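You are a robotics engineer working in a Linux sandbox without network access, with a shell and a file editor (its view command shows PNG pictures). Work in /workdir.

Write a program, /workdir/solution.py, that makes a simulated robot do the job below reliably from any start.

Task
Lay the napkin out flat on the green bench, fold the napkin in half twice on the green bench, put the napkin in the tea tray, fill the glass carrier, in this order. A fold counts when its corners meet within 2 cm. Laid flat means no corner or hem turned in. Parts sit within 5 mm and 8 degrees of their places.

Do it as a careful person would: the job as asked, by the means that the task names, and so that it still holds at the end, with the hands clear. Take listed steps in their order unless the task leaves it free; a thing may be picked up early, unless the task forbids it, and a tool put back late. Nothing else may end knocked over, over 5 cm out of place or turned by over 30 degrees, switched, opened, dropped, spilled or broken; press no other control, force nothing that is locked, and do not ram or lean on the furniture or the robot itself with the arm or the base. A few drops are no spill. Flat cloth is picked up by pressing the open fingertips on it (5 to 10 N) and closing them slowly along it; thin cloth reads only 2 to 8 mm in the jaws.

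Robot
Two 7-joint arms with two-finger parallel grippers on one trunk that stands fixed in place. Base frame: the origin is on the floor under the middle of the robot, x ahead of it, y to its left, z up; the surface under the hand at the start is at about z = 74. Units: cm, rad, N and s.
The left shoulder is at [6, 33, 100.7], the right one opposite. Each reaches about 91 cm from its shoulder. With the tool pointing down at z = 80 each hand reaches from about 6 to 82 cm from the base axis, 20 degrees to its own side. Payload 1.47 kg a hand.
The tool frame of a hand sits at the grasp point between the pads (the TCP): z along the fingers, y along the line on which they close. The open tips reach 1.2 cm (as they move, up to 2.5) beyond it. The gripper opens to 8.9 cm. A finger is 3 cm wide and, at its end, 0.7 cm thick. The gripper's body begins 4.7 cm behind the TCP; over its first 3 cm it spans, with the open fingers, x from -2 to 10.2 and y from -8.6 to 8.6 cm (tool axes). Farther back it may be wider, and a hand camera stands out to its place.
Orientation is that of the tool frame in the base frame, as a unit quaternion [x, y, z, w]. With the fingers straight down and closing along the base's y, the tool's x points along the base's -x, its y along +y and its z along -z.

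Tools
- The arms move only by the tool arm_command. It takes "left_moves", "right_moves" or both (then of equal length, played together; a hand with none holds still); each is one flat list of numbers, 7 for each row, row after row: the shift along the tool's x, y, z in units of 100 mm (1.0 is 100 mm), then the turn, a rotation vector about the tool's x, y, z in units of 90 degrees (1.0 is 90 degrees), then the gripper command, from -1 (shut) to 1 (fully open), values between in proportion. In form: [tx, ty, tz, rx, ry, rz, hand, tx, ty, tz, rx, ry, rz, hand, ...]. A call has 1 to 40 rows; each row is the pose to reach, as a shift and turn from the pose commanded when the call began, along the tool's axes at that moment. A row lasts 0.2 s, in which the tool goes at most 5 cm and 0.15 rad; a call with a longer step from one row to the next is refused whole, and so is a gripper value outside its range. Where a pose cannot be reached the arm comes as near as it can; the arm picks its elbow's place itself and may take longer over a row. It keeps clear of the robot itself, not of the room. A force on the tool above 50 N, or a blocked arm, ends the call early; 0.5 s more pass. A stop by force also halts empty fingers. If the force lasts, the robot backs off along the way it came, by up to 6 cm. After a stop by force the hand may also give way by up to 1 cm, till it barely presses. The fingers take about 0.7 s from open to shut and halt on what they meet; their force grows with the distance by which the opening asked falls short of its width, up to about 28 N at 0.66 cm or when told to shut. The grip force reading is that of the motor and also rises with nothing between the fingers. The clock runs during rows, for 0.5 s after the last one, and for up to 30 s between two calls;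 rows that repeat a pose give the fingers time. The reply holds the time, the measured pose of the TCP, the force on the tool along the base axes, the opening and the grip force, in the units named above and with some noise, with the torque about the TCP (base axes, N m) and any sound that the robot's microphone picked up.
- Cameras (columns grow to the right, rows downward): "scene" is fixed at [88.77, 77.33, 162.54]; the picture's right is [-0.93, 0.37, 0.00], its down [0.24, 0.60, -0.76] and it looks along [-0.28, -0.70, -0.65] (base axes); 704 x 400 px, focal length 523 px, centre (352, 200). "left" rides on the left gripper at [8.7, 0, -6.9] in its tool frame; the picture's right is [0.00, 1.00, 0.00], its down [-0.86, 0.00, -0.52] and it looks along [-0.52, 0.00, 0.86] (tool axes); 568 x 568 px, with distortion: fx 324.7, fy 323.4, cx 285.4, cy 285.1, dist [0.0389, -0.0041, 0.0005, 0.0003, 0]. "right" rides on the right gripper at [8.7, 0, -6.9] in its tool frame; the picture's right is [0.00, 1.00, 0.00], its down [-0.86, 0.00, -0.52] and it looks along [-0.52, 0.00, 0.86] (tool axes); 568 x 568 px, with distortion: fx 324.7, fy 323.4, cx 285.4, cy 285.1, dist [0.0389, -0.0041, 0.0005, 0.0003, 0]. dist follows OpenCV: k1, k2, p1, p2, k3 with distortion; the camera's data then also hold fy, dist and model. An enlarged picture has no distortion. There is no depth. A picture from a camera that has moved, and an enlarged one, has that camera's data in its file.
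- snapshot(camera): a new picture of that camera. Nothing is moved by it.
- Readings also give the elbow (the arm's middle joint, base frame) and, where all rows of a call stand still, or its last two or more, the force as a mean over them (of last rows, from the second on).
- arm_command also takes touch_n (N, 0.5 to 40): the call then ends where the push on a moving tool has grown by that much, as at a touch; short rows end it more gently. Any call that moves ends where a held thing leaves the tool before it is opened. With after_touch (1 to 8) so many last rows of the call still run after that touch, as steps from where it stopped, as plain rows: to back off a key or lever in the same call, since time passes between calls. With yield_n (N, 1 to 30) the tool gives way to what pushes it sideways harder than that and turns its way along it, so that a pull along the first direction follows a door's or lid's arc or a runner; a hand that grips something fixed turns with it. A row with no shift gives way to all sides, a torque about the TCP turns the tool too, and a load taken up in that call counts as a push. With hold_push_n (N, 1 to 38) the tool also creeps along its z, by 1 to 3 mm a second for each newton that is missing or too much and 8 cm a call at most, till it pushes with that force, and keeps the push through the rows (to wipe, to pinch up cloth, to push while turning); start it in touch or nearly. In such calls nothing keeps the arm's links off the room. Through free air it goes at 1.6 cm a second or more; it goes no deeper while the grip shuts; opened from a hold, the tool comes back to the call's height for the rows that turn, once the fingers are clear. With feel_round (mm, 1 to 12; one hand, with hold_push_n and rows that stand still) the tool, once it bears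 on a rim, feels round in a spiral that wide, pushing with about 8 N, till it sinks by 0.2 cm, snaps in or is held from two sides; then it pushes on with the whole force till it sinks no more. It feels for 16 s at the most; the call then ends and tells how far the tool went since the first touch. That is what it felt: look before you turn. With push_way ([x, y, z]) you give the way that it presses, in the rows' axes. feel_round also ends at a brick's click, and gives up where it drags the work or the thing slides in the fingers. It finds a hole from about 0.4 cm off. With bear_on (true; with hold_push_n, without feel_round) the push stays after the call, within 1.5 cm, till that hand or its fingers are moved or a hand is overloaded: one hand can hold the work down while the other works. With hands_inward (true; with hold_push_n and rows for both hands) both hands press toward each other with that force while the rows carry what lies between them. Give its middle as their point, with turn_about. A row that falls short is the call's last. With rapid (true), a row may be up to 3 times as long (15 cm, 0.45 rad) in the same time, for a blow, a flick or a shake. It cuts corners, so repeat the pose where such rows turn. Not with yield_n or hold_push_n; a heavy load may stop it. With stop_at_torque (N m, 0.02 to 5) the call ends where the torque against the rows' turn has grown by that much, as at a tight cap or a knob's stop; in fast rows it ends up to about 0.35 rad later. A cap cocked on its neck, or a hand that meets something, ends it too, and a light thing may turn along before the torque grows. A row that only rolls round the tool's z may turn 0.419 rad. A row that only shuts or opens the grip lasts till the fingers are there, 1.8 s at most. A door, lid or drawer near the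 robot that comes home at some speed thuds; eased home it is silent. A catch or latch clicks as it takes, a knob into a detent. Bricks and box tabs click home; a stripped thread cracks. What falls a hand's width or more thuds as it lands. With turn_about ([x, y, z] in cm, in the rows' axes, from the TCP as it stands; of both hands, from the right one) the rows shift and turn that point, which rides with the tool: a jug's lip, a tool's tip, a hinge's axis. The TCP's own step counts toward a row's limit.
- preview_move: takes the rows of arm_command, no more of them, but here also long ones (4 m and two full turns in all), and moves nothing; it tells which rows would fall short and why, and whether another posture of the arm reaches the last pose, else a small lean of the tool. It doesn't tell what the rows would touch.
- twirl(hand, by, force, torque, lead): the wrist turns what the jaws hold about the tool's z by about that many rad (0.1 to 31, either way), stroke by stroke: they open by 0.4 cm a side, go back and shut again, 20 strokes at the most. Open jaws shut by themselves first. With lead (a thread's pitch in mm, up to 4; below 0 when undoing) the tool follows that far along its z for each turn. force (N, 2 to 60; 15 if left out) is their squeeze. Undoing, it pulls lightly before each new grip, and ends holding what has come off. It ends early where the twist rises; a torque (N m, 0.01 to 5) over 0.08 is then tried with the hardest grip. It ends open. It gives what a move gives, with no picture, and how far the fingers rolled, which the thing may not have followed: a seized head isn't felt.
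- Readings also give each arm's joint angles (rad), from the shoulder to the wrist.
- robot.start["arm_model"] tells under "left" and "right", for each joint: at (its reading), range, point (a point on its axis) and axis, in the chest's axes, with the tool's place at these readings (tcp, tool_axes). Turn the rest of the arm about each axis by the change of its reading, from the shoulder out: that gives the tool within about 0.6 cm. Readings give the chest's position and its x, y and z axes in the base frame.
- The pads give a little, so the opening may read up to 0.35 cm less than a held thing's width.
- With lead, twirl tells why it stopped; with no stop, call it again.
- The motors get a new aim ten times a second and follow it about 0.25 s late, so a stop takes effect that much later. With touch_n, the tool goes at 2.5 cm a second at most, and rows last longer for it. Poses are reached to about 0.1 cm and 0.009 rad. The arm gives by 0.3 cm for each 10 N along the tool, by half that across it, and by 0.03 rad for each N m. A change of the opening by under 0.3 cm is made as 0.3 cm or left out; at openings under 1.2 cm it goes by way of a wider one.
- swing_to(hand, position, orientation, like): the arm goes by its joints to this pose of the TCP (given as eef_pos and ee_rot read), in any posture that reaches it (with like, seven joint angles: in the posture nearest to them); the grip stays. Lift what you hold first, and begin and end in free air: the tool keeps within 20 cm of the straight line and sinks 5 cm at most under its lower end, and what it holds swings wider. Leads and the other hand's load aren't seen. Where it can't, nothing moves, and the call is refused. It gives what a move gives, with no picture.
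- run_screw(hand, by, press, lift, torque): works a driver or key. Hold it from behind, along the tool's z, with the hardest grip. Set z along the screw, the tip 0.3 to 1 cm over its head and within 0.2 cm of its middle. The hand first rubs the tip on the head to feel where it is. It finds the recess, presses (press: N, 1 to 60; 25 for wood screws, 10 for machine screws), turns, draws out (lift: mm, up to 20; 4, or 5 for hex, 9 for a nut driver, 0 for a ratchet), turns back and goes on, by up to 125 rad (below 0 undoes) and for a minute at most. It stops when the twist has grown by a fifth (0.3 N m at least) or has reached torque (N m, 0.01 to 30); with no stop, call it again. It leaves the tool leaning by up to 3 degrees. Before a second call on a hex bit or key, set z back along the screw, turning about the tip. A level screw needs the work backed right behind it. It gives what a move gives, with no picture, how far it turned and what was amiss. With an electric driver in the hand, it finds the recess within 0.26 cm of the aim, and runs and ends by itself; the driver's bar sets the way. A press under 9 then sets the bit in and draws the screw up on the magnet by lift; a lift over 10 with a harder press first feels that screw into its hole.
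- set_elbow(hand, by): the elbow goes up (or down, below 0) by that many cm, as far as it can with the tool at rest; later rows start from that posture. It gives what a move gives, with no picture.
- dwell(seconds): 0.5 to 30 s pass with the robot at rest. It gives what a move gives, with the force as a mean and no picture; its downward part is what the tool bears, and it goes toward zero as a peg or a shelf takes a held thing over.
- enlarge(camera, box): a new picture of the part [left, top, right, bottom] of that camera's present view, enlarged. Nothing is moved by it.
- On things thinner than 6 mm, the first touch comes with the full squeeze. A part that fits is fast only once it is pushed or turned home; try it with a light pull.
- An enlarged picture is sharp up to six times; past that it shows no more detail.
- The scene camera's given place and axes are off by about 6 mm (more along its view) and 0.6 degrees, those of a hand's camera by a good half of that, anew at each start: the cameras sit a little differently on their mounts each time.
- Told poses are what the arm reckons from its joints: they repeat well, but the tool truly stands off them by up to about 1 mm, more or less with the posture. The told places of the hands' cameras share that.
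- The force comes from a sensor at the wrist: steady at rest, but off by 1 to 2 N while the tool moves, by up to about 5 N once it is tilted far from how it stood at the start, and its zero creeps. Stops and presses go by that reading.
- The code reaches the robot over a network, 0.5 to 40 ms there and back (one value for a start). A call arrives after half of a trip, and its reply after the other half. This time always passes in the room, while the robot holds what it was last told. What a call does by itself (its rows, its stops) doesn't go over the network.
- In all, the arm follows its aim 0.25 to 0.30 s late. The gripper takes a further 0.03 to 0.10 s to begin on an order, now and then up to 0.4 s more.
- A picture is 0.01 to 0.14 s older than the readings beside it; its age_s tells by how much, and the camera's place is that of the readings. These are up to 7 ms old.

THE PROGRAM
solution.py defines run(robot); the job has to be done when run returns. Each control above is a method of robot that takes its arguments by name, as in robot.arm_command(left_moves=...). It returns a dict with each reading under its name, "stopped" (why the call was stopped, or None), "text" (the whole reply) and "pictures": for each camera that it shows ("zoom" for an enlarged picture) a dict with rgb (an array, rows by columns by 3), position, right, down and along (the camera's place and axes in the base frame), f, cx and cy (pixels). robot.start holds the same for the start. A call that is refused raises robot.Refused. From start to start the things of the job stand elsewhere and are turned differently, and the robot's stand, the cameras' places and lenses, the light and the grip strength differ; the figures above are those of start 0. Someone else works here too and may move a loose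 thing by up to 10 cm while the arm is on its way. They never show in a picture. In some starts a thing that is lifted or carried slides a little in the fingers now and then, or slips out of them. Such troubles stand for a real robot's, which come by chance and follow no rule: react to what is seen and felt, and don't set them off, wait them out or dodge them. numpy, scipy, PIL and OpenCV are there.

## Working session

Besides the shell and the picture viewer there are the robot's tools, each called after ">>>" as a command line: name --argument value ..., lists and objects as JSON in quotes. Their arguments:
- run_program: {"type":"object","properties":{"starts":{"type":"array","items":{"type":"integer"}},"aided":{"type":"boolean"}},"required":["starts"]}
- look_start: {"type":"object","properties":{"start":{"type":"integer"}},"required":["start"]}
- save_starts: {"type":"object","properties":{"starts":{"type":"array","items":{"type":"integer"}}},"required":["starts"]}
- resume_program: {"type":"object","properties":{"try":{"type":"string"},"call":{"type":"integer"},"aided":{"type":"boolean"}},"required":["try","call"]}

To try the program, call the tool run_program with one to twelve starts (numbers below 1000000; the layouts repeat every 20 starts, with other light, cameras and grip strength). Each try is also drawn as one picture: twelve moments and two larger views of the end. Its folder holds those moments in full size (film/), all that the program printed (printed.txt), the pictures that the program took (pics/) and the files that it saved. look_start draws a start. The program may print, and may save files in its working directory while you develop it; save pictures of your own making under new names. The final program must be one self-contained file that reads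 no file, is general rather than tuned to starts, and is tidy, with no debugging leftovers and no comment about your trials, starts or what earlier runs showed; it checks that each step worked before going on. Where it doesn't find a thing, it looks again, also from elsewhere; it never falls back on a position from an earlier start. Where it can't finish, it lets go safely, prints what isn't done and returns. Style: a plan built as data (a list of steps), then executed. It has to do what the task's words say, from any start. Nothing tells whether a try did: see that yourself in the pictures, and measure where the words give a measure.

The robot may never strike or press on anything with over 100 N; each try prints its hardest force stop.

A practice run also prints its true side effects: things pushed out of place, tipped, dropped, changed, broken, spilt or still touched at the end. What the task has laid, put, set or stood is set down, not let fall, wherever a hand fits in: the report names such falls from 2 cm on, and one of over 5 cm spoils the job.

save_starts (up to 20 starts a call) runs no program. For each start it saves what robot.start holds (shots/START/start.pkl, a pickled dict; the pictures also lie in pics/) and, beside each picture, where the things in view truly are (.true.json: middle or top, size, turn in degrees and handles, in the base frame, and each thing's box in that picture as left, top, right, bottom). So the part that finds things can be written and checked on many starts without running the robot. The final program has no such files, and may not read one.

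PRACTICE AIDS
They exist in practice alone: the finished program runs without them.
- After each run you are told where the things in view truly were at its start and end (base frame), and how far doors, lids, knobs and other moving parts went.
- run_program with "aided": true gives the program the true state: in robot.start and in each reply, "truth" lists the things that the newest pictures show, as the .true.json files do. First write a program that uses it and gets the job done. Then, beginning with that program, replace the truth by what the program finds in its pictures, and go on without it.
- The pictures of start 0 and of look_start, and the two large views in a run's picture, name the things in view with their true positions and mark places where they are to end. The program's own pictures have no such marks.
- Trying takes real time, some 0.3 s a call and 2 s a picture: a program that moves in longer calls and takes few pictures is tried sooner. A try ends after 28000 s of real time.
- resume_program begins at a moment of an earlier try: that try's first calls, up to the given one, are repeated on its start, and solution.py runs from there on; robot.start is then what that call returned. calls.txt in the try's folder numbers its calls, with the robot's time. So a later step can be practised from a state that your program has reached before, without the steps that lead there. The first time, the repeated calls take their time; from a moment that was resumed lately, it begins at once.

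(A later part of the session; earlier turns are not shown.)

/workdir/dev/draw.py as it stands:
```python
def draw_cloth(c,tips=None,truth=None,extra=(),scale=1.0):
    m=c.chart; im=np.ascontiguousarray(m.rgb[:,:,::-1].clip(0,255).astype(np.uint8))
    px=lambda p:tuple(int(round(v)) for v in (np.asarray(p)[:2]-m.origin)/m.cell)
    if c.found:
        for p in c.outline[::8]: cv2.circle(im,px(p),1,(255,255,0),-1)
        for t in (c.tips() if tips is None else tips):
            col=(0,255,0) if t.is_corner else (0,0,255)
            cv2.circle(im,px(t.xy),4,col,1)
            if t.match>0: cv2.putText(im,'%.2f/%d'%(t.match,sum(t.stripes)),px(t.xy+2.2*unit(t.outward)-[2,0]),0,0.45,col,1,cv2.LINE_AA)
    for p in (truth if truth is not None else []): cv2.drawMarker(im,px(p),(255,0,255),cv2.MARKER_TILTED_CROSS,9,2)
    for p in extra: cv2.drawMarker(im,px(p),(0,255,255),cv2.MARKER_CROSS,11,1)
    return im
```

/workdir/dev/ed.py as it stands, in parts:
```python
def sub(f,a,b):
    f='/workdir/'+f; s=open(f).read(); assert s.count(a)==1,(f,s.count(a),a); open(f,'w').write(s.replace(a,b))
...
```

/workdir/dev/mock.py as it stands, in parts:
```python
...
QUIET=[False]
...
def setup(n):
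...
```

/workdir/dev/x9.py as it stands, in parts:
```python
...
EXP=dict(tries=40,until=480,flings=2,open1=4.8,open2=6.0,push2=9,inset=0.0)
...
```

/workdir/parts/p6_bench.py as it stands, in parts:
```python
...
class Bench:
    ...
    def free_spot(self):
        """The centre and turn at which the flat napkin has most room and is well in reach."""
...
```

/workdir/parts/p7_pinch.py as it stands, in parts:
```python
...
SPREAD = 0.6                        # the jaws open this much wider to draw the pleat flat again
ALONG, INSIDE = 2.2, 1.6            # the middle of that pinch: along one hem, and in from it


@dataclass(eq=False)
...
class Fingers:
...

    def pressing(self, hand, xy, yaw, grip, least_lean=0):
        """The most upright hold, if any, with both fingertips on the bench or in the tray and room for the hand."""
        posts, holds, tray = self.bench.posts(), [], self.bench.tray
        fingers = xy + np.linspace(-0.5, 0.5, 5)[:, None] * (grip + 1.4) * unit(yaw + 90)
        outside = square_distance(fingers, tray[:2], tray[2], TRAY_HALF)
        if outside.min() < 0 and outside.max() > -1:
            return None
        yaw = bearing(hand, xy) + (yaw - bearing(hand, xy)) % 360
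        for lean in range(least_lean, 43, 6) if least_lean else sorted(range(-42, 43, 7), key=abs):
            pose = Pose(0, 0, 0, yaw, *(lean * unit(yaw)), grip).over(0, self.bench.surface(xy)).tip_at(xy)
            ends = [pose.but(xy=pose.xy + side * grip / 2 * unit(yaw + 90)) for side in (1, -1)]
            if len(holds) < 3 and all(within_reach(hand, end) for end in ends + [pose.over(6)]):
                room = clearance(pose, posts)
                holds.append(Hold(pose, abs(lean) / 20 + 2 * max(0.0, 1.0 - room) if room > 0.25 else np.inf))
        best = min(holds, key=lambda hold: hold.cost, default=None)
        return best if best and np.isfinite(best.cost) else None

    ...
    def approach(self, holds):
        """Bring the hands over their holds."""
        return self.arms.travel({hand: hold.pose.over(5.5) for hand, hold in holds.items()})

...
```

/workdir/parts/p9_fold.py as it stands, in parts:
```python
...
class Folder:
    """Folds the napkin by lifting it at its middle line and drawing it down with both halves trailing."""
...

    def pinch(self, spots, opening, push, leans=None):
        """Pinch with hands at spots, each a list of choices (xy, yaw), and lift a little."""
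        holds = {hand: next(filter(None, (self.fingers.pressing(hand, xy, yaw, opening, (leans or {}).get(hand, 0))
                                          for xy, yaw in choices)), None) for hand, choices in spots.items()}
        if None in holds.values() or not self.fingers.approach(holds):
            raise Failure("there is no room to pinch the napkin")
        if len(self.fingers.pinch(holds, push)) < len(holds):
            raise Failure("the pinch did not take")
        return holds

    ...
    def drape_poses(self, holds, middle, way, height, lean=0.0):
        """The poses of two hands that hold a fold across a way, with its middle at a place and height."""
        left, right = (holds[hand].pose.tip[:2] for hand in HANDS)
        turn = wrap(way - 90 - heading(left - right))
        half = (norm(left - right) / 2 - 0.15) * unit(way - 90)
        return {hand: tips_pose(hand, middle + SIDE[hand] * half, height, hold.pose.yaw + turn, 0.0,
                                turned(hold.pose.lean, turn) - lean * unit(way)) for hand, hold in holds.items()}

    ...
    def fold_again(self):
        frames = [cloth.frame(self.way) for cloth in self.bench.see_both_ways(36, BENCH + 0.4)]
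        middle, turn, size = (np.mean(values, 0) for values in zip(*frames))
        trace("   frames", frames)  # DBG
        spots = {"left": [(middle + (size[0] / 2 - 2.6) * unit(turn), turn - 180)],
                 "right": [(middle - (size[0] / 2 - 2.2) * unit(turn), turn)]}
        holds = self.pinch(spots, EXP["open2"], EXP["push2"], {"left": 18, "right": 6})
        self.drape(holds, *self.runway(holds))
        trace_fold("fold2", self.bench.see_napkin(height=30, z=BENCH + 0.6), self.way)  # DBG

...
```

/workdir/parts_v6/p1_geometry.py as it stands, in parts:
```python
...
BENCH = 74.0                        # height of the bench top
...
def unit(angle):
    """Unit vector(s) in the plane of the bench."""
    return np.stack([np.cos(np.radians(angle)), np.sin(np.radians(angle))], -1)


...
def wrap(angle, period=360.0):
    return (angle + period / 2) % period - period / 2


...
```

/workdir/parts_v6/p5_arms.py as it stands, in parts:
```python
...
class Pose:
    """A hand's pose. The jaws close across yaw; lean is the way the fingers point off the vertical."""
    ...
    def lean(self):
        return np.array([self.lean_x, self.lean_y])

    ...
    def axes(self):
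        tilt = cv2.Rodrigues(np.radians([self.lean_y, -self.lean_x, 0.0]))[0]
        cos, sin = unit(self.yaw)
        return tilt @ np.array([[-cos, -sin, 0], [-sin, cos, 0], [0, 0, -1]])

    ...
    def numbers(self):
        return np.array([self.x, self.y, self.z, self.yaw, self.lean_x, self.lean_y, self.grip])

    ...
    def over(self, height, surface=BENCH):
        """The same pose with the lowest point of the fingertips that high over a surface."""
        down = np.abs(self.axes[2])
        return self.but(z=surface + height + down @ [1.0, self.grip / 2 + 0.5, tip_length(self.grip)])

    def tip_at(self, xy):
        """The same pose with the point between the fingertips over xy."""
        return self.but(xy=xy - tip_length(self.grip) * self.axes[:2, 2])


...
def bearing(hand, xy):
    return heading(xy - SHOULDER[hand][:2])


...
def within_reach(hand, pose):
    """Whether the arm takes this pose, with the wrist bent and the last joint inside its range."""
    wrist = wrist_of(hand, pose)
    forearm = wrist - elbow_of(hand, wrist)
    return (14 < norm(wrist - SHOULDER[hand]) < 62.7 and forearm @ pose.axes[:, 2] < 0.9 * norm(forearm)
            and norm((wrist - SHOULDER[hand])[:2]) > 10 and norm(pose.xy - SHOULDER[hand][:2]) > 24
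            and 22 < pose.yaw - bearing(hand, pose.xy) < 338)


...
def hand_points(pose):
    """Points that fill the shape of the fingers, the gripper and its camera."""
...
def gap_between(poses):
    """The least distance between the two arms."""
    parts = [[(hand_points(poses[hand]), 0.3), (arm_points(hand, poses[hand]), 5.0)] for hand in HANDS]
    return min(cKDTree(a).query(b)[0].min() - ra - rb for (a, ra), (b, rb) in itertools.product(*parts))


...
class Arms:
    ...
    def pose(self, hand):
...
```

```bash
cd /workdir && cat dev/x9.py dev/dbg.py dev/mock.py dev/build.py; cat parts/pa_glasses.py
```

```text
import os,random
EXP=dict(tries=40,until=480,flings=2,open1=4.8,open2=6.0,push2=9,inset=0.0)
def shear_of(c):
    K=c.weave.at(square(0,0,NAPKIN/2)); return K,norm(K[0]-K[2])-norm(K[1]-K[3])
def unshear(S,c,extra):
    K,s=shear_of(c); ends=(3,1) if s>0 else (0,2); mid=K.mean(0); u=(K-mid)/norm(K-mid)[:,None]
    if abs(s)<0.6: return c
    S.fingers.stroke({h:(K[e]-4.5*u[e],K[e]-(4.5-abs(s)/4-extra)*u[e]) for h,e in zip(HANDS,ends)},6)
    c2=S.bench.see_napkin(); trace('UNSHEAR',extra,s,shear_of(c2)[1] if c2.weave else None,c2.stray()); return c2
def true_up(F,push):
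    C=own(); D=norm(C[:,None]-C)+99*np.eye(4); mid=C[:,:2].mean(0); st={}
    for i in range(4):
        j=D[i].argmin()
        if i in F.top:
            h='left' if C[i,1]>mid[1] else 'right'; a=C[i,:2]+2.0*unit(F.way)+2.0*SIDE[h]*unit(F.way+90); st[h]=(a,a+C[j,:2]-C[i,:2])
    if max(norm(b-a) for a,b in st.values())<0.7: return
    F.fingers.stroke(st,push); trace('TRUEUP',push,F.top,{h:b-a for h,(a,b) in st.items()}); trace_fold('trued',F.bench.see_napkin(height=36,z=BENCH+0.4),F.way)
def run(robot):
    v=int(os.getcwd().split('start')[-1]); robot=Spy(robot); rnd=random.Random(v)
    arms=Arms(robot); bench=Bench(arms); S=Spreader(arms,bench); F=Folder(arms,bench); known=False; fails=0; cyc=0
    while fails<8 and DBG['t']<EXP['until']:
        try:
            if not known: bench.survey(); known=True
            EXP.update(open2=(5.0,6.5,8.2)[(v+cyc)%3],open1=(4.8,3.6)[(v//3+cyc)%2]); trace('EXP',EXP)
            c=S.lay_flat(); trace('DONE lay_flat'); cyc+=1
            if (v+cyc)%2: c=unshear(S,c,rnd.choice([0.4,0.9]))
            C=own(); F.top=[int(i) for i in np.argsort(-C[:,0])[:2]]; trace('FLAT',shear_of(c)[1] if c.weave else None,C.tolist(),F.top)
            F.fold_once()
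            if rnd.random()<0.6: true_up(F,rnd.choice([1.5,4]))
            F.fold_again()
            if DBG['t']>EXP['until']-100 or rnd.random()<0.4: F.put_in_tray()
        except Failure as e:
            trace('FAIL',e); fails+=1; S.fingers.give_up(); S.held={}
            if isinstance(e,Moved): known=False
import time as _time, pickle as _pickle
np.set_printoptions(precision=2,suppress=True,linewidth=220)
_T0=_time.time(); DBG={'n':0,'robot':None,'truth':None,'t':0,'call':0}
def trace(*a):
    import re
    line=' '.join(['%.0f'%DBG['t']]+[str(v) for v in a])
    line=re.sub(r'np.float\d+\(([^)]*)\)',r'\1',line).replace('array(','').replace('])',']').replace("'",'')
    line=re.sub(r'(\d\.\d\d)\d+',r'\1',re.sub(r' +',' ',line)).replace('[ ','[').replace(' ,',',').replace(' ]',']')
    with open('log.txt','a') as f: print(line,file=f)
def truth(name='napkin'):
    return [t for t in DBG['truth'] or [] if t['name']==name]
def own():
    t=truth(); return np.array(t[0]['own_corners']) if t else None
def trace_move(arms,goal):
    r=arms.reading; DBG['t']=r['time_s']
    odd=[l[:200] for l in r['text'].split('\n') if 'short' in l or 'sound' in l]
    with open('moves.txt','a') as f:
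        print(DBG['call'],'%.1f'%r['time_s'],'real %.0f'%(_time.time()-_T0),*[f"{h[0]} {arms.pose(h).numbers[:6].round(1)} w{arms.width(h)} F{r[h+'_wrist_force']} J{np.degrees(r[h+'_joint angles']).round().astype(int)}" for h in goal],r['stopped'] or '',*odd,file=f)
    if odd or r['stopped']: trace('   !!',(r['stopped'] or '')[:90],*odd,*[g.numbers for g in goal.values()])
def trace_truth(tag):
    t=truth()
    if t: trace(tag,'call',DBG['call'],'truth',t[0]['own_corners'],t[0]['lies_open'],t[0]['top_z'])
def save(im,tag):
    DBG['n']+=1; cv2.putText(im,'%d %s t%.0f c%d'%(DBG['n'],tag,DBG['t'],DBG['call']),(4,im.shape[0]-6),0,0.5,(255,255,255),1,cv2.LINE_AA); cv2.imwrite('d%02d_%s.jpg'%(DBG['n'],tag),im)
def trace_cloth(c,tag='top',extra=()):
    save(draw_cloth(c,truth=own(),extra=extra),tag)
    if tag=='top': trace_truth('   seen area %.0f whole %s'%(c.area,c.found and c.whole))
class Spy:
    def __init__(s,robot): s._r=robot; s.Refused=robot.Refused; s.start=robot.start; DBG['truth']=robot.start.get('truth'); DBG['t']=robot.start.get('time_s',0)
    def __getattr__(s,k):
        def call(**kw):
            DBG['call']+=1
            o=getattr(s._r,k)(**kw)
            if o.get('truth'):
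                names={t['name'] for t in o['truth']}
                for t in o['truth']:
                    old=[u for u in DBG.setdefault('seen',[]) if u['name']==t['name']]
                    if t['name']!='napkin' and 'centre' in t and not any(norm(np.subtract(u['centre'],t['centre']))<0.7 for u in old):
                        if len(old)>=(4 if 'glass' == t['name'][-5:] else 1) and t['centre'][2]<81: trace('   MOVED',t['name'],t['centre'],t.get('tilt'),'call',DBG['call'])
                        DBG['seen'].append(t)
                DBG['truth']=o['truth']+[t for t in DBG['truth'] or [] if t['name'] not in names]
            return o
        return call
def trace_gaps(tag):
    C=own()
    if C is None: return
    D=norm(C[:,None]-C)
    trace(tag,'call',DBG['call'],C.tolist(),truth()[0]['lies_open'],truth()[0]['top_z'],'pairs',np.sort(D[np.triu_indices(4,1)])[[0,1,5]])
def trace_fold(tag,c,way):
    trace_gaps(tag); trace('   frame',*c.frame(way),'area %.3f'%(c.area/NAPKIN**2),'mid',[t['centre'] for t in truth()])
    save(draw_cloth(Cloth(Map(c.chart.view,c.centre,20 if tag=='fold1' else 14,c.chart.z,cell=0.08 if tag=='fold1' else 0.056)),tips=[],truth=own()),tag)
def dump_state(s,c):
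    b=s.bench
    _pickle.dump(dict(picture={**c.chart.view.picture,'rgb':None,'jpg':cv2.imencode('.png',c.chart.view.picture['rgb'])[1]},mounts=s.arms.mounts,reading={k:v for k,v in s.arms.reading.items() if k!='pictures'},grip=s.arms.grip,
        bench=(b.napkin,b.tray,b.carrier,b.glasses,b.front),held={h:(k.pose.numbers,vars(k.tip),k.way) for h,k in s.held.items()},more=(s.failed,s.used,s.repeats,s.flings)),open('state%02d.pkl'%DBG['n'],'wb'))
exec(open('/workdir/solution.py').read())
import pickle,sys,json,glob,copy
sys.path.insert(0,'/workdir/dev'); from vx import loadpic
os.chdir('/workdir/viz')
QUIET=[False]
_tr=trace
def trace(*a):
    if not QUIET[0]: print(*a)
def save(im,tag): pass
def trace_move(arms,goal):
    for h,p in goal.items():
        if not within_reach(h,p): print('      (out of model reach)',h,p.numbers)
    g=gap_between({h:arms.pose(h) for h in HANDS})
    if g<2: print('      (gap)',g,[arms.pose(h).numbers for h in HANDS])
class Mock:
    class Refused(Exception): pass
    def __init__(s,n=4):
        s.start=pickle.load(open(f'/workdir/shots/{n}/start.pkl','rb')); s.r={k:v for k,v in s.start.items() if k!='pictures'}; s.r['text']=''; s.r['stopped']=None; s.pic=None; s.t=0; s.thick=0.2
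    def set(s,h,place,axes):
        s.r=copy.deepcopy(s.r); s.r[h+'_eef_pos']=list(place); s.r[h+'_ee_rot']=list(Rotation.from_matrix(axes).as_quat())
        lean=axes[:2,2]/np.sinc(np.arccos(np.clip(-axes[2,2],-1,1))/np.pi)*180/np.pi
        yaw=-heading((Pose(0,0,0,0,*lean).axes.T@axes)[:2,0]); sg=1 if h=='left' else -1
        s.r[h+'_joint angles']=[0,0,0,2,0,1,sg*np.radians(wrap(yaw-bearing(h,np.array(place[:2]))-180))]
    def arm_command(s,**kw):
        for h in HANDS:
            if h+'_moves' in kw:
                rows=np.reshape(kw[h+'_moves'],(-1,7)); row=rows[3 if 'touch_n' in kw and len(rows)>3 else -1]; ax=Rotation.from_quat(s.r[h+'_ee_rot']).as_matrix()
                d=np.diff(np.vstack([np.zeros(7),rows]),axis=0); lim=3 if kw.get('rapid') else 1
                if norm(d[:,:3]).max()>0.5*lim or norm(d[:,3:6]).max()*np.pi/2>0.15*lim: print('      (too long a row)',norm(d[:,:3]).max(),norm(d[:,3:6]).max()*np.pi/2)
                s.set(h,np.array(s.r[h+'_eef_pos'])+10*ax@row[:3],ax@Rotation.from_rotvec(row[3:6]*np.pi/2).as_matrix())
                s.r[h+'_gripper_width']=max((row[6]+1)/2*OPEN,s.thick); n=len(rows)
        s.t+=0.2*n+0.5; s.r['time_s']=s.t
        return s.r
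    def swing_to(s,hand,position,orientation,like): s.set(hand,position,Rotation.from_quat(orientation).as_matrix()); return s.r
    def dwell(s,seconds): return s.r
    def snapshot(s,camera): return {'pictures':{camera:s.pic}}
def setup(n):
    r=Mock(n); arms=Arms(r); b=Bench(arms); T=json.load(open(glob.glob(f'/workdir/shots/{n}/pics/*scene.true.json')[0]))['things']
    for t in T:
        if t['name']=='tea tray' and 'centre' in t: b.tray=np.array([*t['centre'][:2],wrap(t['yaw'],90)])
        if t['name']=='glass carrier': b.carrier=np.array([*t['centre'][:2],wrap(t['yaw'],90)])
        if t['name']=='chai glass': b.glasses.append(np.array(t['centre'][:2]))
        if t['name']=='napkin': b.napkin=np.array(t['centre'][:2]); b.front=b.napkin[0]-21.7
    return r,arms,b
import sys,glob,re
# build.py final | build.py dev [extra.py]
src=''.join(open(f).read() for f in sorted(glob.glob('/workdir/parts/p*.py')))
if sys.argv[1]=='final':
    src='\n'.join(l for l in src.split('\n') if not l.endswith('# DBG')).rstrip()+'\n'
else:
    src+=open('/workdir/dev/draw.py').read()+open('/workdir/dev/dbg.py').read()+''.join(open(f).read() for f in sys.argv[2:])
compile(src,'s','exec'); open('/workdir/solution.py','w').write(src); print(len(src.split('\n')),'lines')
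# ---------------------------------------------------------------- filling the carrier
GRIP_HEIGHT = GLASS_RIM - 0.6       # height of the TCP when it holds a standing glass
SEAT = 0.4                          # a glass stands this much higher in the carrier
CARRY = GRIP_HEIGHT + 18.0          # at this height the glass is clear of the carrier's handle


class Loader:
    """Stands the glasses in the rings of the carrier."""

    def __init__(self, arms, bench):
        self.arms, self.bench = arms, bench
        self.taken = None           # the hand that has a glass, and its pose where it took it

    def grip_pose(self, hand, xy, lean, opening, posts, liked):
        """The cheapest pose round a glass at xy, with its price; it is inf if there is none."""
        best = (np.inf, None)
        for yaw in bearing(hand, xy) + np.arange(30, 331, 6):
            pose = Pose(*xy, GRIP_HEIGHT + abs(lean) / 18, yaw, *(lean * unit(yaw)), opening)
            if within_reach(hand, pose) and within_reach(hand, pose.but(z=pose.z + 6)):
                room = clearance(pose.but(z=pose.z + SEAT), posts)
                price = 3 * max(0.0, 1.2 - room) + abs(yaw - liked) / 200 + norm(xy - SHOULDER[hand][:2]) / 50
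                if room > 0.15 and price < best[0]:
                    best = (price, pose)
        return best

    def choose(self):
        """The hand, glass and ring for the next move, and the poses at the glass and at the ring."""
        bench, rings = self.bench, ring_places(self.bench.carrier)
        ring = max(set(range(4)) - bench.filled, key=lambda ring: rings[ring][0])
        for lean, hand in itertools.product((0, -6, 6, -12, 12, -18, 18, -24, 24), HANDS):
            price, place = self.grip_pose(hand, rings[ring], lean, 6.3, bench.posts(), 180)
            if place is not None:
                price, pick, glass = min(((*self.grip_pose(hand, glass, lean, 7.2, bench.posts(glass), place.yaw),
                                           glass) for glass in bench.glasses), key=lambda entry: entry[0])
                if pick is not None:
                    return hand, glass, ring, pick, place
        raise Failure("no glass and ring are both in reach")

    def load_glass(self):
        hand, glass, ring, pick, place = self.choose()
        trace("glass", hand, glass, ring, pick.numbers, place.numbers)  # DBG
        self.take(hand, glass, pick)
        self.stand(hand, ring, place)

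    def over(self, hand, pose):
        return leant_to_reach(hand, pose.but(z=CARRY))

    def lower(self, hand, pose, touch):
        """Go straight down to a pose till something is felt. Returns how far above it the hand stopped."""
        self.arms.move({hand: pose.but(z=pose.z + 6)}, {hand: pose}, step=1.0, touch_n=touch)
        return self.arms.pose(hand).z - pose.z

    def rise(self, hand):
        pose = self.arms.pose(hand)
        self.arms.move({hand: pose.but(z=max(pose.z, GRIP_HEIGHT + 6))}, {hand: self.over(hand, pose)}, step=2.5)

    def take(self, hand, glass, pose):
        """Look at a glass with the hand turned as it will grip it, so that the camera's errors cancel; lift it."""
        arms, bench = self.arms, self.bench
        seen = find_glasses(bench.view(hand, glass, 30, [pose.yaw, 180]), glass, 8)
        trace("   seen", seen)  # DBG
        if not any(norm(place - glass) < 1.2 for place in seen):
            raise Moved("a glass is no longer where it stood")
        pose = pose.but(xy=min(seen, key=lambda place: norm(place - glass)))
        if not arms.travel({hand: self.over(hand, pose)}) or self.lower(hand, pose, 4) > 0.4:
            raise Failure("the hand did not get round the glass")
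        arms.move({hand: pose.but(grip=0.0)})
        self.taken = hand, pose
        trace("   gripped", arms.width(hand), arms.pose(hand).z)  # DBG
        if not 4.7 < arms.width(hand) < 5.9:
            raise Failure("the glass was not gripped")
        bench.glasses = [other for other in bench.glasses if other is not glass]
        self.rise(hand)

    def check_grip(self, hand):
        trace("   carrying", self.arms.width(hand), self.arms.force(hand))  # DBG
        if self.arms.width(hand) < 4.5:
            raise Failure("a glass slipped from the fingers")

    def stand(self, hand, ring, pose):
        """Lower the glass into a ring till it stands on the carrier's floor, and let it go."""
        arms, bench = self.arms, self.bench
        self.check_grip(hand)
        carrier = find_carrier(bench.view(hand, bench.carrier[:2], 35, [pose.yaw, 180]), bench.carrier[:2], 20)
        trace("   carrier", carrier)  # DBG
        if carrier is None or not bench.note_carrier(carrier):
            raise Moved("the carrier is no longer where it stood")
        pose = pose.but(xy=ring_places(bench.carrier)[ring], z=pose.z + SEAT - 0.6, grip=0.0)
        if not arms.travel({hand: self.over(hand, pose)}):
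            raise Failure("the hand did not get over the carrier")
        short = self.lower(hand, pose, 3)
        trace("   lowered", short, arms.force(hand), arms.pose(hand).xy - pose.xy)  # DBG
        self.check_grip(hand)
        if short > 2.8:
            raise Failure("a glass did not go into its ring")
        self.release(hand)
        bench.filled.add(ring)

    def release(self, hand):
        self.arms.move({hand: self.arms.pose(hand).but(grip=6.3), "rows": 3})
        self.taken = None
        self.rise(hand)

    def give_up(self):
        """Stand a glass that is still held back where it came from."""
        if self.taken:
            hand, pose = self.taken
            if self.arms.holds(hand) and self.arms.pose(hand).z > pose.z + 0.5:
                self.rise(hand)
                pose = pose.but(z=pose.z - 0.5, grip=0.0)
                self.arms.travel({hand: self.over(hand, pose)})
                self.lower(hand, pose, 3)
            self.release(hand)
```

```bash
cd /workdir && python3 dev/build.py dev dev/x9.py && cat > dev/t9.py <<'E'
exec(open('/workdir/dev/mock.py').read())
for n in range(20):
    r,arms,b=setup(n); F=Folder(arms,b); QUIET[0]=True
    c,t=b.free_spot(); F.way=t+180
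    mid=c-12*unit(t)+8.4*unit(t)
    class C:
        def frame(s,way): return mid,t+180,np.array([16.7,33.5])
    b.see_both_ways=lambda *a:[C(),C()]; b.see_napkin=lambda **k:None
    trace_fold=lambda *a:None
    arms.aside['right']=b.tray[1]-4
    out=[]
    op=F.pinch
    def pinch(*a):
        h=op(*a); out.append({k:(v.pose.numbers[[0,1,3,4,5]].round()) for k,v in h.items()}); out.append(round(gap_between({k:v.pose for k,v in h.items()}),1)); return h
    F.pinch=pinch
    orw=F.runway
    def rw(h):
        e,w=orw(h); out.append(((e-b.tray[:2]).round(),w,round(wrap(b.tray[2],90)+270))); p=F.drape_poses(h,e,w,0.6,8); out.append({k:v.lean.round() for k,v in p.items()}); out.append(round(gap_between(p),1)); return e,w
    F.runway=rw
    EXP['open2']=8.2
    try: F.fold_again()
    except Failure as e: out.append(e)
    print(n,c.round(),t,*out)
E
python3 dev/t9.py 2>&1 | sed 's/array//g; s/np.float64//g' | cut -c1-330
```

```text
1759 lines
0 [ 50. -19.] 0.0 there is no room to pinch the napkin
1 [ 50. -14.] 8.0 there is no room to pinch the napkin
2 [ 49. -13.] 6.0 there is no room to pinch the napkin
3 [ 49. -20.] 0.0 there is no room to pinch the napkin
4 [ 49. -25.] 0.0 there is no room to pinch the napkin
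Traceback (most recent call last):
  File "/workdir/dev/t9.py", line 4, in <module>
    c,t=b.free_spot(); F.way=t+180
        ~~~~~~~~~~~^^
  File "<string>", line 978, in free_spot
  File "<string>", line 833, in posts
TypeError: 'NoneType' object is not subscriptable
```

```bash
cd /workdir && ls shots shots/5/pics && cat > /tmp/t.py <<'E'
exec(open('/workdir/dev/mock.py').read())
r,arms,b=setup(0); F=Folder(arms,b)
arms.aside['right']=b.tray[1]-4
h={'left':F.fingers.pressing('left',np.array([40.6,-19]),0,8.2,18),'right':F.fingers.pressing('right',np.array([52.5,-19]),180,8.2,6)}
print(h); print(gap_between({k:v.pose for k,v in h.items()}),gap_between({k:v.pose.over(5.5) for k,v in h.items()}))
print(F.fingers.approach(h))
E
python3 /tmp/t.py | sed 's/array//g; s/np.float64//g'; python3 - <<'E'
import json,glob
for n in range(20):
    for f in glob.glob(f'/workdir/shots/{n}/pics/*.true.json'):
        print(n,f[-16:-10],[t['name'] for t in json.load(open(f))['things'] if t['name'] in('tea tray','glass carrier') and 'centre' in t],end='; ')
    print()
E
```

```text
shots:
0
1
10
11
12
13
14
15
16
17
18
19
2
3
4
5
6
7
8
9

shots/5/pics:
000_left.json
000_left.png
000_left.true.json
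000_right.json
000_right.png
000_right.true.json
000_scene.json
000_scene.png
000_scene.true.json
{'left': Hold(pose=Pose(x=(40.14419993329695), y=(-19.0), z=(75.71182535591029), yaw=(0.0), lean_x=(18.0), lean_y=(0.0), grip=8.2), cost=0.9, tip=None, way=None), 'right': Hold(pose=Pose(x=(52.65417948331979), y=(-19.0), z=(75.57144825893586), yaw=(180.0), lean_x=(-6.0), lean_y=(7.347880794884119e-16), grip=8.2), cost=0.3, tip=None, way=None)}
1.3362037156059206 0.01857199614430627
   no route -2.779553789804953 1.0
False
0 _scene ['glass carrier', 'tea tray']; 0 _right ['glass carrier', 'tea tray']; 0 0_left ['glass carrier', 'tea tray']; 
1 _scene ['glass carrier', 'tea tray']; 1 _right ['glass carrier', 'tea tray']; 1 0_left ['glass carrier', 'tea tray']; 
2 _scene ['glass carrier', 'tea tray']; 2 _right ['glass carrier', 'tea tray']; 2 0_left ['glass carrier', 'tea tray']; 
3 _scene ['glass carrier', 'tea tray']; 3 _right ['glass carrier', 'tea tray']; 3 0_left ['glass carrier', 'tea tray']; 
4 _scene ['glass carrier', 'tea tray']; 4 _right ['glass carrier', 'tea tray']; 4 0_left ['glass carrier', 'tea tray']; 
5 _scene ['glass carrier']; 5 _right ['glass carrier']; 5 0_left ['glass carrier']; 
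6 _scene ['glass carrier', 'tea tray']; 6 _right ['glass carrier', 'tea tray']; 6 0_left ['glass carrier', 'tea tray']; 
7 _scene ['glass carrier', 'tea tray']; 7 _right ['glass carrier', 'tea tray']; 7 0_left ['glass carrier', 'tea tray']; 
8 _scene ['glass carrier', 'tea tray']; 8 _right ['glass carrier', 'tea tray']; 8 0_left ['glass carrier', 'tea tray']; 
9 _scene ['glass carrier', 'tea tray']; 9 _right ['glass carrier', 'tea tray']; 9 0_left ['glass carrier', 'tea tray']; 
10 _scene ['glass carrier', 'tea tray']; 10 _right ['glass carrier', 'tea tray']; 10 0_left ['glass carrier', 'tea tray']; 
11 _scene ['glass carrier', 'tea tray']; 11 _right ['glass carrier', 'tea tray']; 11 0_left ['glass carrier', 'tea tray']; 
12 _scene ['glass carrier', 'tea tray']; 12 _right ['glass carrier', 'tea tray']; 12 0_left ['glass carrier', 'tea tray']; 
13 _scene ['glass carrier', 'tea tray']; 13 _right ['glass carrier', 'tea tray']; 13 0_left ['glass carrier', 'tea tray']; 
14 _scene ['glass carrier', 'tea tray']; 14 _right ['glass carrier', 'tea tray']; 14 0_left ['glass carrier', 'tea tray']; 
15 _scene ['glass carrier', 'tea tray']; 15 _right ['glass carrier', 'tea tray']; 15 0_left ['glass carrier', 'tea tray']; 
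16 _scene ['glass carrier', 'tea tray']; 16 _right ['glass carrier', 'tea tray']; 16 0_left ['glass carrier', 'tea tray']; 
17 _scene ['glass carrier', 'tea tray']; 17 _right ['glass carrier', 'tea tray']; 17 0_left ['glass carrier', 'tea tray']; 
18 _scene ['glass carrier', 'tea tray']; 18 _right ['glass carrier', 'tea tray']; 18 0_left ['glass carrier', 'tea tray']; 
19 _scene ['glass carrier', 'tea tray']; 19 _right ['glass carrier', 'tea tray']; 19 0_left ['glass carrier', 'tea tray']; 
```

```bash
cd /workdir && python3 - <<'E'
s=open('dev/mock.py').read()
s=s.replace("    return r,arms,b\n","""    if b.tray is None: b.tray=np.array([b.napkin[0],b.napkin[1]-32,0])
    return r,arms,b
""")
open('dev/mock.py','w').write(s)
E
cat > /tmp/t.py <<'E'
exec(open('/workdir/dev/mock.py').read())
for n in range(20):
    r,arms,b=setup(n); c,t=b.free_spot(); print(n,c.round(),t,'tray',b.tray.round(),'front %.0f'%b.front,'glasses',np.round(b.glasses).tolist(),'carrier',b.carrier.round())
def P(xy,yaw,lean,g,h=0): return Pose(0,0,0,yaw,*(lean*unit(yaw)),g).over(h).tip_at(np.array(xy,float))
for cx,cy in ((42,-13),(46,-13),(52,-13),(42,-27),(46,-27),(52,-27)):
  for swap in (0,1):
    res=[]
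    for a in range(-12,43,6):
        for bb in range(-30,43,6):
            near,far=(cx-5.8,cy),(cx+6.1,cy)
            gs=[];ok=True
            for h in (0,6,16):
                ps={'left':P(near,0,a,6.5,h),'right':P(far,180,bb,6.5,h)} if not swap else {'right':P(near,360,a,6.5,h),'left':P(far,180,bb,6.5,h)}
                if swap and not within_reach('right',ps['right']): ps['right']=P(near,0,a,6.5,h)
                ok&=all(within_reach(k,p) for k,p in ps.items()) or h==16
                gs.append(gap_between(ps))
            if ok: res.append((round(min(gs),1),a,bb))
    print(cx,cy,'swap' if swap else '',sorted(res)[::-1][:6])
E
python3 /tmp/t.py | sed 's/array//g; s/np.float64//g'
```

```text
0 [ 50. -19.] 0.0 tray [ 53. -53. -27.] front 30 glasses [[37.0, 4.0], [38.0, 15.0], [46.0, 1.0], [46.0, 10.0]] carrier [60. 10. -4.]
1 [ 50. -14.] 8.0 tray [ 54. -46.   5.] front 30 glasses [[37.0, 6.0], [38.0, 20.0], [46.0, 9.0], [48.0, 19.0]] carrier [61. 14.  2.]
2 [ 49. -13.] 6.0 tray [ 45. -47.  23.] front 25 glasses [[32.0, 6.0], [34.0, 17.0], [44.0, 7.0], [44.0, 19.0]] carrier [57. 15.  5.]
3 [ 49. -20.] 0.0 tray [ 42. -54.   5.] front 20 glasses [[29.0, 3.0], [28.0, 12.0], [37.0, 5.0], [39.0, 14.0]] carrier [52.  7.  5.]
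4 [ 49. -25.] 0.0 tray [ 49. -58.  -6.] front 25 glasses [[31.0, -3.0], [34.0, 9.0], [40.0, 1.0], [42.0, 10.0]] carrier [ 56.   5. -34.]
5 [ 49. -15.] 0.0 tray [ 47. -47.   0.] front 25 glasses [[35.0, 10.0], [35.0, 18.0], [43.0, 10.0], [42.0, 19.0]] carrier [54. 13. -3.]
6 [ 50. -30.] 0.0 tray [ 50. -63.  22.] front 30 glasses [[39.0, -7.0], [37.0, 2.0], [48.0, -5.0], [48.0, 4.0]] carrier [61. -3. 10.]
7 [ 49. -28.] 0.0 tray [ 42. -60. -16.] front 20 glasses [[28.0, -7.0], [27.0, 3.0], [36.0, -7.0], [36.0, 3.0]] carrier [50.  2. -9.]
8 [ 49. -19.] 0.0 tray [ 41. -50.   2.] front 20 glasses [[27.0, 2.0], [27.0, 14.0], [36.0, 2.0], [38.0, 13.0]] carrier [ 52.   6. -18.]
9 [ 49. -24.] 0.0 tray [ 42. -54.   1.] front 20 glasses [[26.0, -2.0], [29.0, 10.0], [37.0, 0.0], [38.0, 8.0]] carrier [51.  2. 36.]
10 [ 49. -15.] 0.0 tray [ 50. -47.  13.] front 25 glasses [[32.0, 8.0], [32.0, 18.0], [42.0, 7.0], [43.0, 20.0]] carrier [57. 12. 27.]
11 [ 50. -17.] 0.0 tray [ 52. -49.  18.] front 30 glasses [[36.0, 4.0], [39.0, 13.0], [48.0, 4.0], [49.0, 12.0]] carrier [61.  8. -4.]
12 [ 50. -15.] 0.0 tray [ 55. -47.  14.] front 30 glasses [[40.0, 8.0], [36.0, 20.0], [47.0, 9.0], [47.0, 20.0]] carrier [61. 12. 28.]
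13 [ 49. -14.] 0.0 tray [ 43. -47.  -9.] front 20 glasses [[28.0, 8.0], [30.0, 20.0], [38.0, 7.0], [39.0, 18.0]] carrier [53. 16. -6.]
14 [ 50. -27.] 0.0 tray [ 44. -60.  14.] front 20 glasses [[29.0, -7.0], [30.0, 6.0], [37.0, -6.0], [39.0, 4.0]] carrier [ 52.  -1. -15.]
15 [ 52. -14.] -2.0 tray [ 45. -47. -10.] front 25 glasses [[32.0, 7.0], [31.0, 20.0], [42.0, 10.0], [40.0, 18.0]] carrier [ 56.  14. -29.]
16 [ 50. -13.] -2.0 tray [ 55. -45.  -9.] front 30 glasses [[37.0, 9.0], [38.0, 18.0], [48.0, 9.0], [46.0, 18.0]] carrier [62. 12. -3.]
17 [ 49. -13.] 0.0 tray [ 48. -46. -23.] front 25 glasses [[32.0, 8.0], [32.0, 20.0], [40.0, 8.0], [42.0, 20.0]] carrier [54. 12. -2.]
18 [ 50. -15.] 0.0 tray [ 53. -48. -11.] front 30 glasses [[39.0, 6.0], [39.0, 19.0], [47.0, 9.0], [50.0, 19.0]] carrier [ 62.  12. -11.]
19 [ 49. -32.] 0.0 tray [ 48. -65.   4.] front 25 glasses [[32.0, -7.0], [32.0, 4.0], [41.0, -9.0], [40.0, 0.0]] carrier [55. -3. 12.]
42 -13  [((9.0), 42, 42), ((9.0), 42, 36), ((8.9), 42, 30), ((8.8), 42, 24), ((8.8), 42, 18), ((8.8), 42, 12)]
42 -13 swap [((8.8), 42, 18), ((8.8), 42, 12), ((8.8), 42, 6), ((8.7), 36, 18), ((8.7), 36, 12), ((8.1), 42, 0)]
46 -13  [((8.2), 42, 18), ((8.1), 42, 12), ((7.9), 42, 24), ((7.7), 42, 6), ((7.2), 42, 30), ((6.8), 42, 36)]
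46 -13 swap [((8.8), 42, 12), ((8.8), 42, 6), ((8.1), 42, 0), ((6.8), 42, -6), ((5.4), 42, -12), ((4.0), 42, -18)]
52 -13  [((5.7), 42, 12), ((5.7), 42, 6), ((5.2), 42, 18), ((5.2), 42, 0), ((4.4), 42, 24), ((4.4), 42, -6)]
52 -13 swap [((8.1), 42, 0), ((6.8), 42, -6), ((5.4), 42, -12), ((4.0), 42, -18), ((2.9), 42, -24), ((0.8), 42, -30)]
42 -27  [((5.6), 42, 18), ((5.5), 42, 24), ((5.3), 42, 12), ((4.9), 42, 30), ((4.7), 42, 6), ((4.6), 42, 36)]
42 -27 swap []
46 -27  [((4.4), 42, 12), ((4.3), 42, 18), ((4.0), 42, 6), ((3.7), 42, 24), ((3.2), 42, 0), ((2.6), 42, 30)]
46 -27 swap []
52 -27  [((2.3), 42, 6), ((2.1), 42, 12), ((2.0), 42, 0), ((1.2), 42, 18), ((1.2), 42, -6), ((0.1), 42, -12)]
52 -27 swap []
```

```bash
cd /workdir && cat > /tmp/t.py <<'E'
exec(open('/workdir/dev/mock.py').read())
def P(xy,yaw,lean,g,h=0): return Pose(0,0,0,yaw,*(lean*unit(0)),g).over(h).tip_at(np.array(xy,float))
for cx,cy in ((42,-13),(42,-20),(42,-27),(42,-32),(46,-32)):
  for yaw in (0,180):
    res=[]
    for a in (12,18,24,30,36,42):
        r=[]
        for bb in range(-30,13,6):
            near,far=(cx-5.8,cy),(cx+6.1,cy)
            ps={'left':P(near,yaw,a,6.5),'right':P(far,180,bb,6.5)}
            up={k:p.over(5.5) for k,p in ps.items()}
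            if all(within_reach(k,p) for k,p in [*ps.items(),*up.items()]): r.append((round(min(gap_between(ps),gap_between(up)),1),bb))
        res.append((a,*max(r,default=(None,))))
    print(cx,cy,yaw,res)
print([ (a,hand_points(P((0,0),0,a,6.5))[:, 2][hand_points(P((0,0),0,a,6.5))[:,0]<-6].min()-BENCH) for a in (18,24,30,36)])
E
python3 /tmp/t.py | sed 's/array//g; s/np.float64//g'; grep -h "holds" runs/027/*/log.txt | grep -o "\[[-0-9. ]*\], [-0-9]*)" | awk '{gsub(/[][,)]/," "); l=sqrt($2*$2+$3*$3); print int(l/7+0.5)*7}' | sort -n | uniq -c
```

```text
42 -13 0 [(12, (3.7), -30), (18, (5.7), -30), (24, (7.8), -30), (30, (8.7), -30), (36, (8.8), -30), (42, (8.9), -30)]
42 -13 180 [(12, (2.6), -30), (18, (3.5), -30), (24, (4.8), -30), (30, (6.2), -30), (36, (7.6), -30), (42, (8.9), -30)]
42 -20 0 [(12, (2.0), -30), (18, (4.0), -30), (24, (6.3), -30), (30, (8.6), -24), (36, (8.8), -30), (42, (8.9), -30)]
42 -20 180 [(12, (2.0), -30), (18, (3.5), -30), (24, (4.8), -30), (30, (6.2), -30), (36, (7.6), -30), (42, (8.9), -30)]
42 -27 0 [(12, (0.8), -30), (18, (2.9), -30), (24, (5.2), -30), (30, (7.7), -30), (36, (8.8), -30), (42, (8.9), -30)]
42 -27 180 [(12, (0.8), -30), (18, (2.9), -30), (24, (4.8), -30), (30, (6.2), -30), (36, (7.6), -30), (42, (8.9), -30)]
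42 -32 0 [(12, (0.4), -30), (18, (2.5), -30), (24, (4.9), -30), (30, (7.4), -30), (36, (8.8), -30), (42, (8.9), -30)]
42 -32 180 [(12, (0.4), -30), (18, (2.5), -30), (24, (4.8), -30), (30, (6.2), -30), (36, (7.6), -30), (42, (8.9), -30)]
46 -32 0 [(12, None), (18, (0.8), -24), (24, (3.1), -24), (30, (5.6), -24), (36, (8.2), -18), (42, (8.9), -30)]
46 -32 180 [(12, None), (18, (0.8), -24), (24, (3.1), -24), (30, (5.2), -30), (36, (7.6), -30), (42, (8.9), -30)]
[(18, (4.8503517828760465)), (24, (3.5709602896105395)), (30, (2.2524446081405785)), (36, (0.9092506721895006))]grep: runs/027/*/log.txt: No such file or directory
```

```bash
cd /workdir && cat > /tmp/e.py <<'E'
exec(open('/workdir/dev/ed.py').read())
sub('parts/p5_arms.py','''    """Whether the arm takes this pose, with the wrist bent and the last joint inside its range."""
''','''    """Whether the arm takes this pose: wrist bent, last joint inside its range, camera off the bench."""
''')
sub('parts/p5_arms.py','''            and 22 < pose.yaw - bearing(hand, pose.xy) < 338)''','''            and 22 < pose.yaw - bearing(hand, pose.xy) < 338
            and pose.z + pose.axes[2] @ (10.9, 0, -6.3) > BENCH + 1.8)''')
sub('parts/p7_pinch.py','def pressing(self, hand, xy, yaw, grip, least_lean=0):','def pressing(self, hand, xy, yaw, grip, leans=LEANS):')
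sub('parts/p7_pinch.py','for lean in range(least_lean, 43, 6) if least_lean else sorted(range(-42, 43, 7), key=abs):','for lean in leans:')
sub('parts/p7_pinch.py','''and in from it
''','''and in from it
LEANS = sorted(range(-42, 43, 7), key=abs)
''')
sub('parts/p9_fold.py','def pinch(self, spots, opening, push, leans=None):','def pinch(self, spots, opening, push, leans=LEANS):')
sub('parts/p9_fold.py','(leans or {}).get(hand, 0))','leans)')
sub('parts/p9_fold.py','{"left": 18, "right": 6})','[25])')
E
python3 /tmp/e.py && python3 dev/build.py dev dev/x9.py && python3 dev/t9.py 2>&1 | sed 's/array//g; s/np.float64//g; s/np.int64//g' | cut -c1-330; ls runs/027 | head -3
```

```text
1761 lines
0 [ 50. -19.] 0.0 there is no room to pinch the napkin
1 [ 50. -14.] 8.0 there is no room to pinch the napkin
2 [ 49. -13.] 6.0 there is no room to pinch the napkin
3 [ 49. -20.] 0.0 there is no room to pinch the napkin
4 [ 49. -25.] 0.0 there is no room to pinch the napkin
      (out of model reach) left [ 40.15 -32.44  83.97   0.    25.     8.     3.  ]
5 [ 49. -15.] 0.0 {'left': ([ 39., -15.,   0.,  25.,   0.]), 'right': ([ 52., -15., 180., -25.,   0.])} 8.2 (([ 0., 19.]), (270), 270) {'left': ([25.,  8.]), 'right': ([-25.,   8.])} 5.6
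6 [ 50. -30.] 0.0 there is no room to pinch the napkin
7 [ 49. -28.] 0.0 there is no room to pinch the napkin
8 [ 49. -19.] 0.0 there is no room to pinch the napkin
9 [ 49. -24.] 0.0 there is no room to pinch the napkin
      (out of model reach) left [ 38.56 -28.81  83.97  15.    22.08  14.2    3.  ]
10 [ 49. -15.] 0.0 {'left': ([ 39., -15.,   0.,  25.,   0.]), 'right': ([ 52., -15., 180., -25.,   0.])} 8.2 (([-6., 24.]), (285), 283) {'left': ([22., 14.]), 'right': ([-26.,   1.])} 6.5
11 [ 50. -17.] 0.0 there is no room to pinch the napkin
      (out of model reach) left [ 42.74 -27.38  83.97  15.    22.08  14.2    3.  ]
      (gap) 1.0609443297609609 [([ 42.74, -27.38,  83.97,  15.  ,  22.08,  14.2 ,   0.  ]), ([ 55.98, -23.83,  83.97, 195.  , -26.22,   1.26,   0.  ])]
12 [ 50. -15.] 0.0 {'left': ([ 40., -15.,   0.,  25.,   0.]), 'right': ([ 53., -15., 180., -25.,   0.])} 7.6 (([-7., 26.]), (285), 284) {'left': ([22., 14.]), 'right': ([-26.,   1.])} 4.0
13 [ 49. -14.] 0.0 {'left': ([ 39., -14.,   0.,  25.,   0.]), 'right': ([ 52., -14., 180., -25.,   0.])} 8.3 (([ 4., 21.]), (260), 261) {'left': ([26.,  4.]), 'right': ([-23.,  12.])} 7.1
14 [ 50. -27.] 0.0 there is no room to pinch the napkin
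15 [ 52. -14.] -2.0 {'left': ([ 42., -14.,  -2.,  25.,  -1.]), 'right': ([ 55., -14., 178., -25.,   1.])} 7.4 (([ 3., 19.]), (260), 260) {'left': ([26.,  4.]), 'right': ([-23.,  12.])} 5.9
      (gap) 0.27783383311984977 [([ 52.22, -23.56,  77.38, -10.  ,  26.01,   3.54,   0.  ]), ([ 65.68, -25.96,  77.38, 170.  , -21.25,  12.48,   0.  ])]
      (out of model reach) left [ 51.53 -27.6   83.97 -10.    26.01   3.54   3.  ]
      (gap) -2.8864473259592076 [([ 51.53, -27.6 ,  83.97, -10.  ,  26.01,   3.54,   0.  ]), ([ 64.94, -29.99,  83.99, 170.  , -21.25,  12.48,   0.  ])]
16 [ 50. -13.] -2.0 {'left': ([ 40., -13.,  -2.,  25.,  -1.]), 'right': ([ 53., -13., 178., -25.,   1.])} 8.3 (([ 4., 21.]), (260), 261) {'left': ([26.,  4.]), 'right': ([-21.,  12.])} 0.3
      (out of model reach) left [ 59.86  -2.92  92.38 -25.    22.66 -10.57   0.  ]
17 [ 49. -13.] 0.0 {'left': ([ 39., -13.,   0.,  25.,   0.]), 'right': ([ 52., -13., 180., -25.,   0.])} 8.5 (([ 9., 19.]), (245), 247) {'left': ([26., -3.]), 'right': ([-19.,  18.])} 6.7
      (gap) 1.2972803498589425 [([ 49.96, -24.39,  77.38, -10.  ,  26.01,   3.54,   0.  ]), ([ 63.5 , -26.78,  77.38, 170.  , -23.23,  12.22,   0.  ])]
      (out of model reach) left [ 49.28 -28.43  83.97 -10.    26.01   3.54   3.  ]
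      (gap) -2.3073723782991173 [([ 49.28, -28.43,  83.97, -10.  ,  26.01,   3.54,   0.  ]), ([ 62.77, -30.81,  83.97, 170.  , -23.23,  12.22,   0.  ])]
18 [ 50. -15.] 0.0 {'left': ([ 40., -15.,   0.,  25.,   0.]), 'right': ([ 53., -15., 180., -25.,   0.])} 7.5 (([ 4., 23.]), (260), 259) {'left': ([26.,  4.]), 'right': ([-23.,  12.])} 1.3
19 [ 49. -32.] 0.0 there is no room to pinch the napkinls: cannot access 'runs/027': No such file or directory
```

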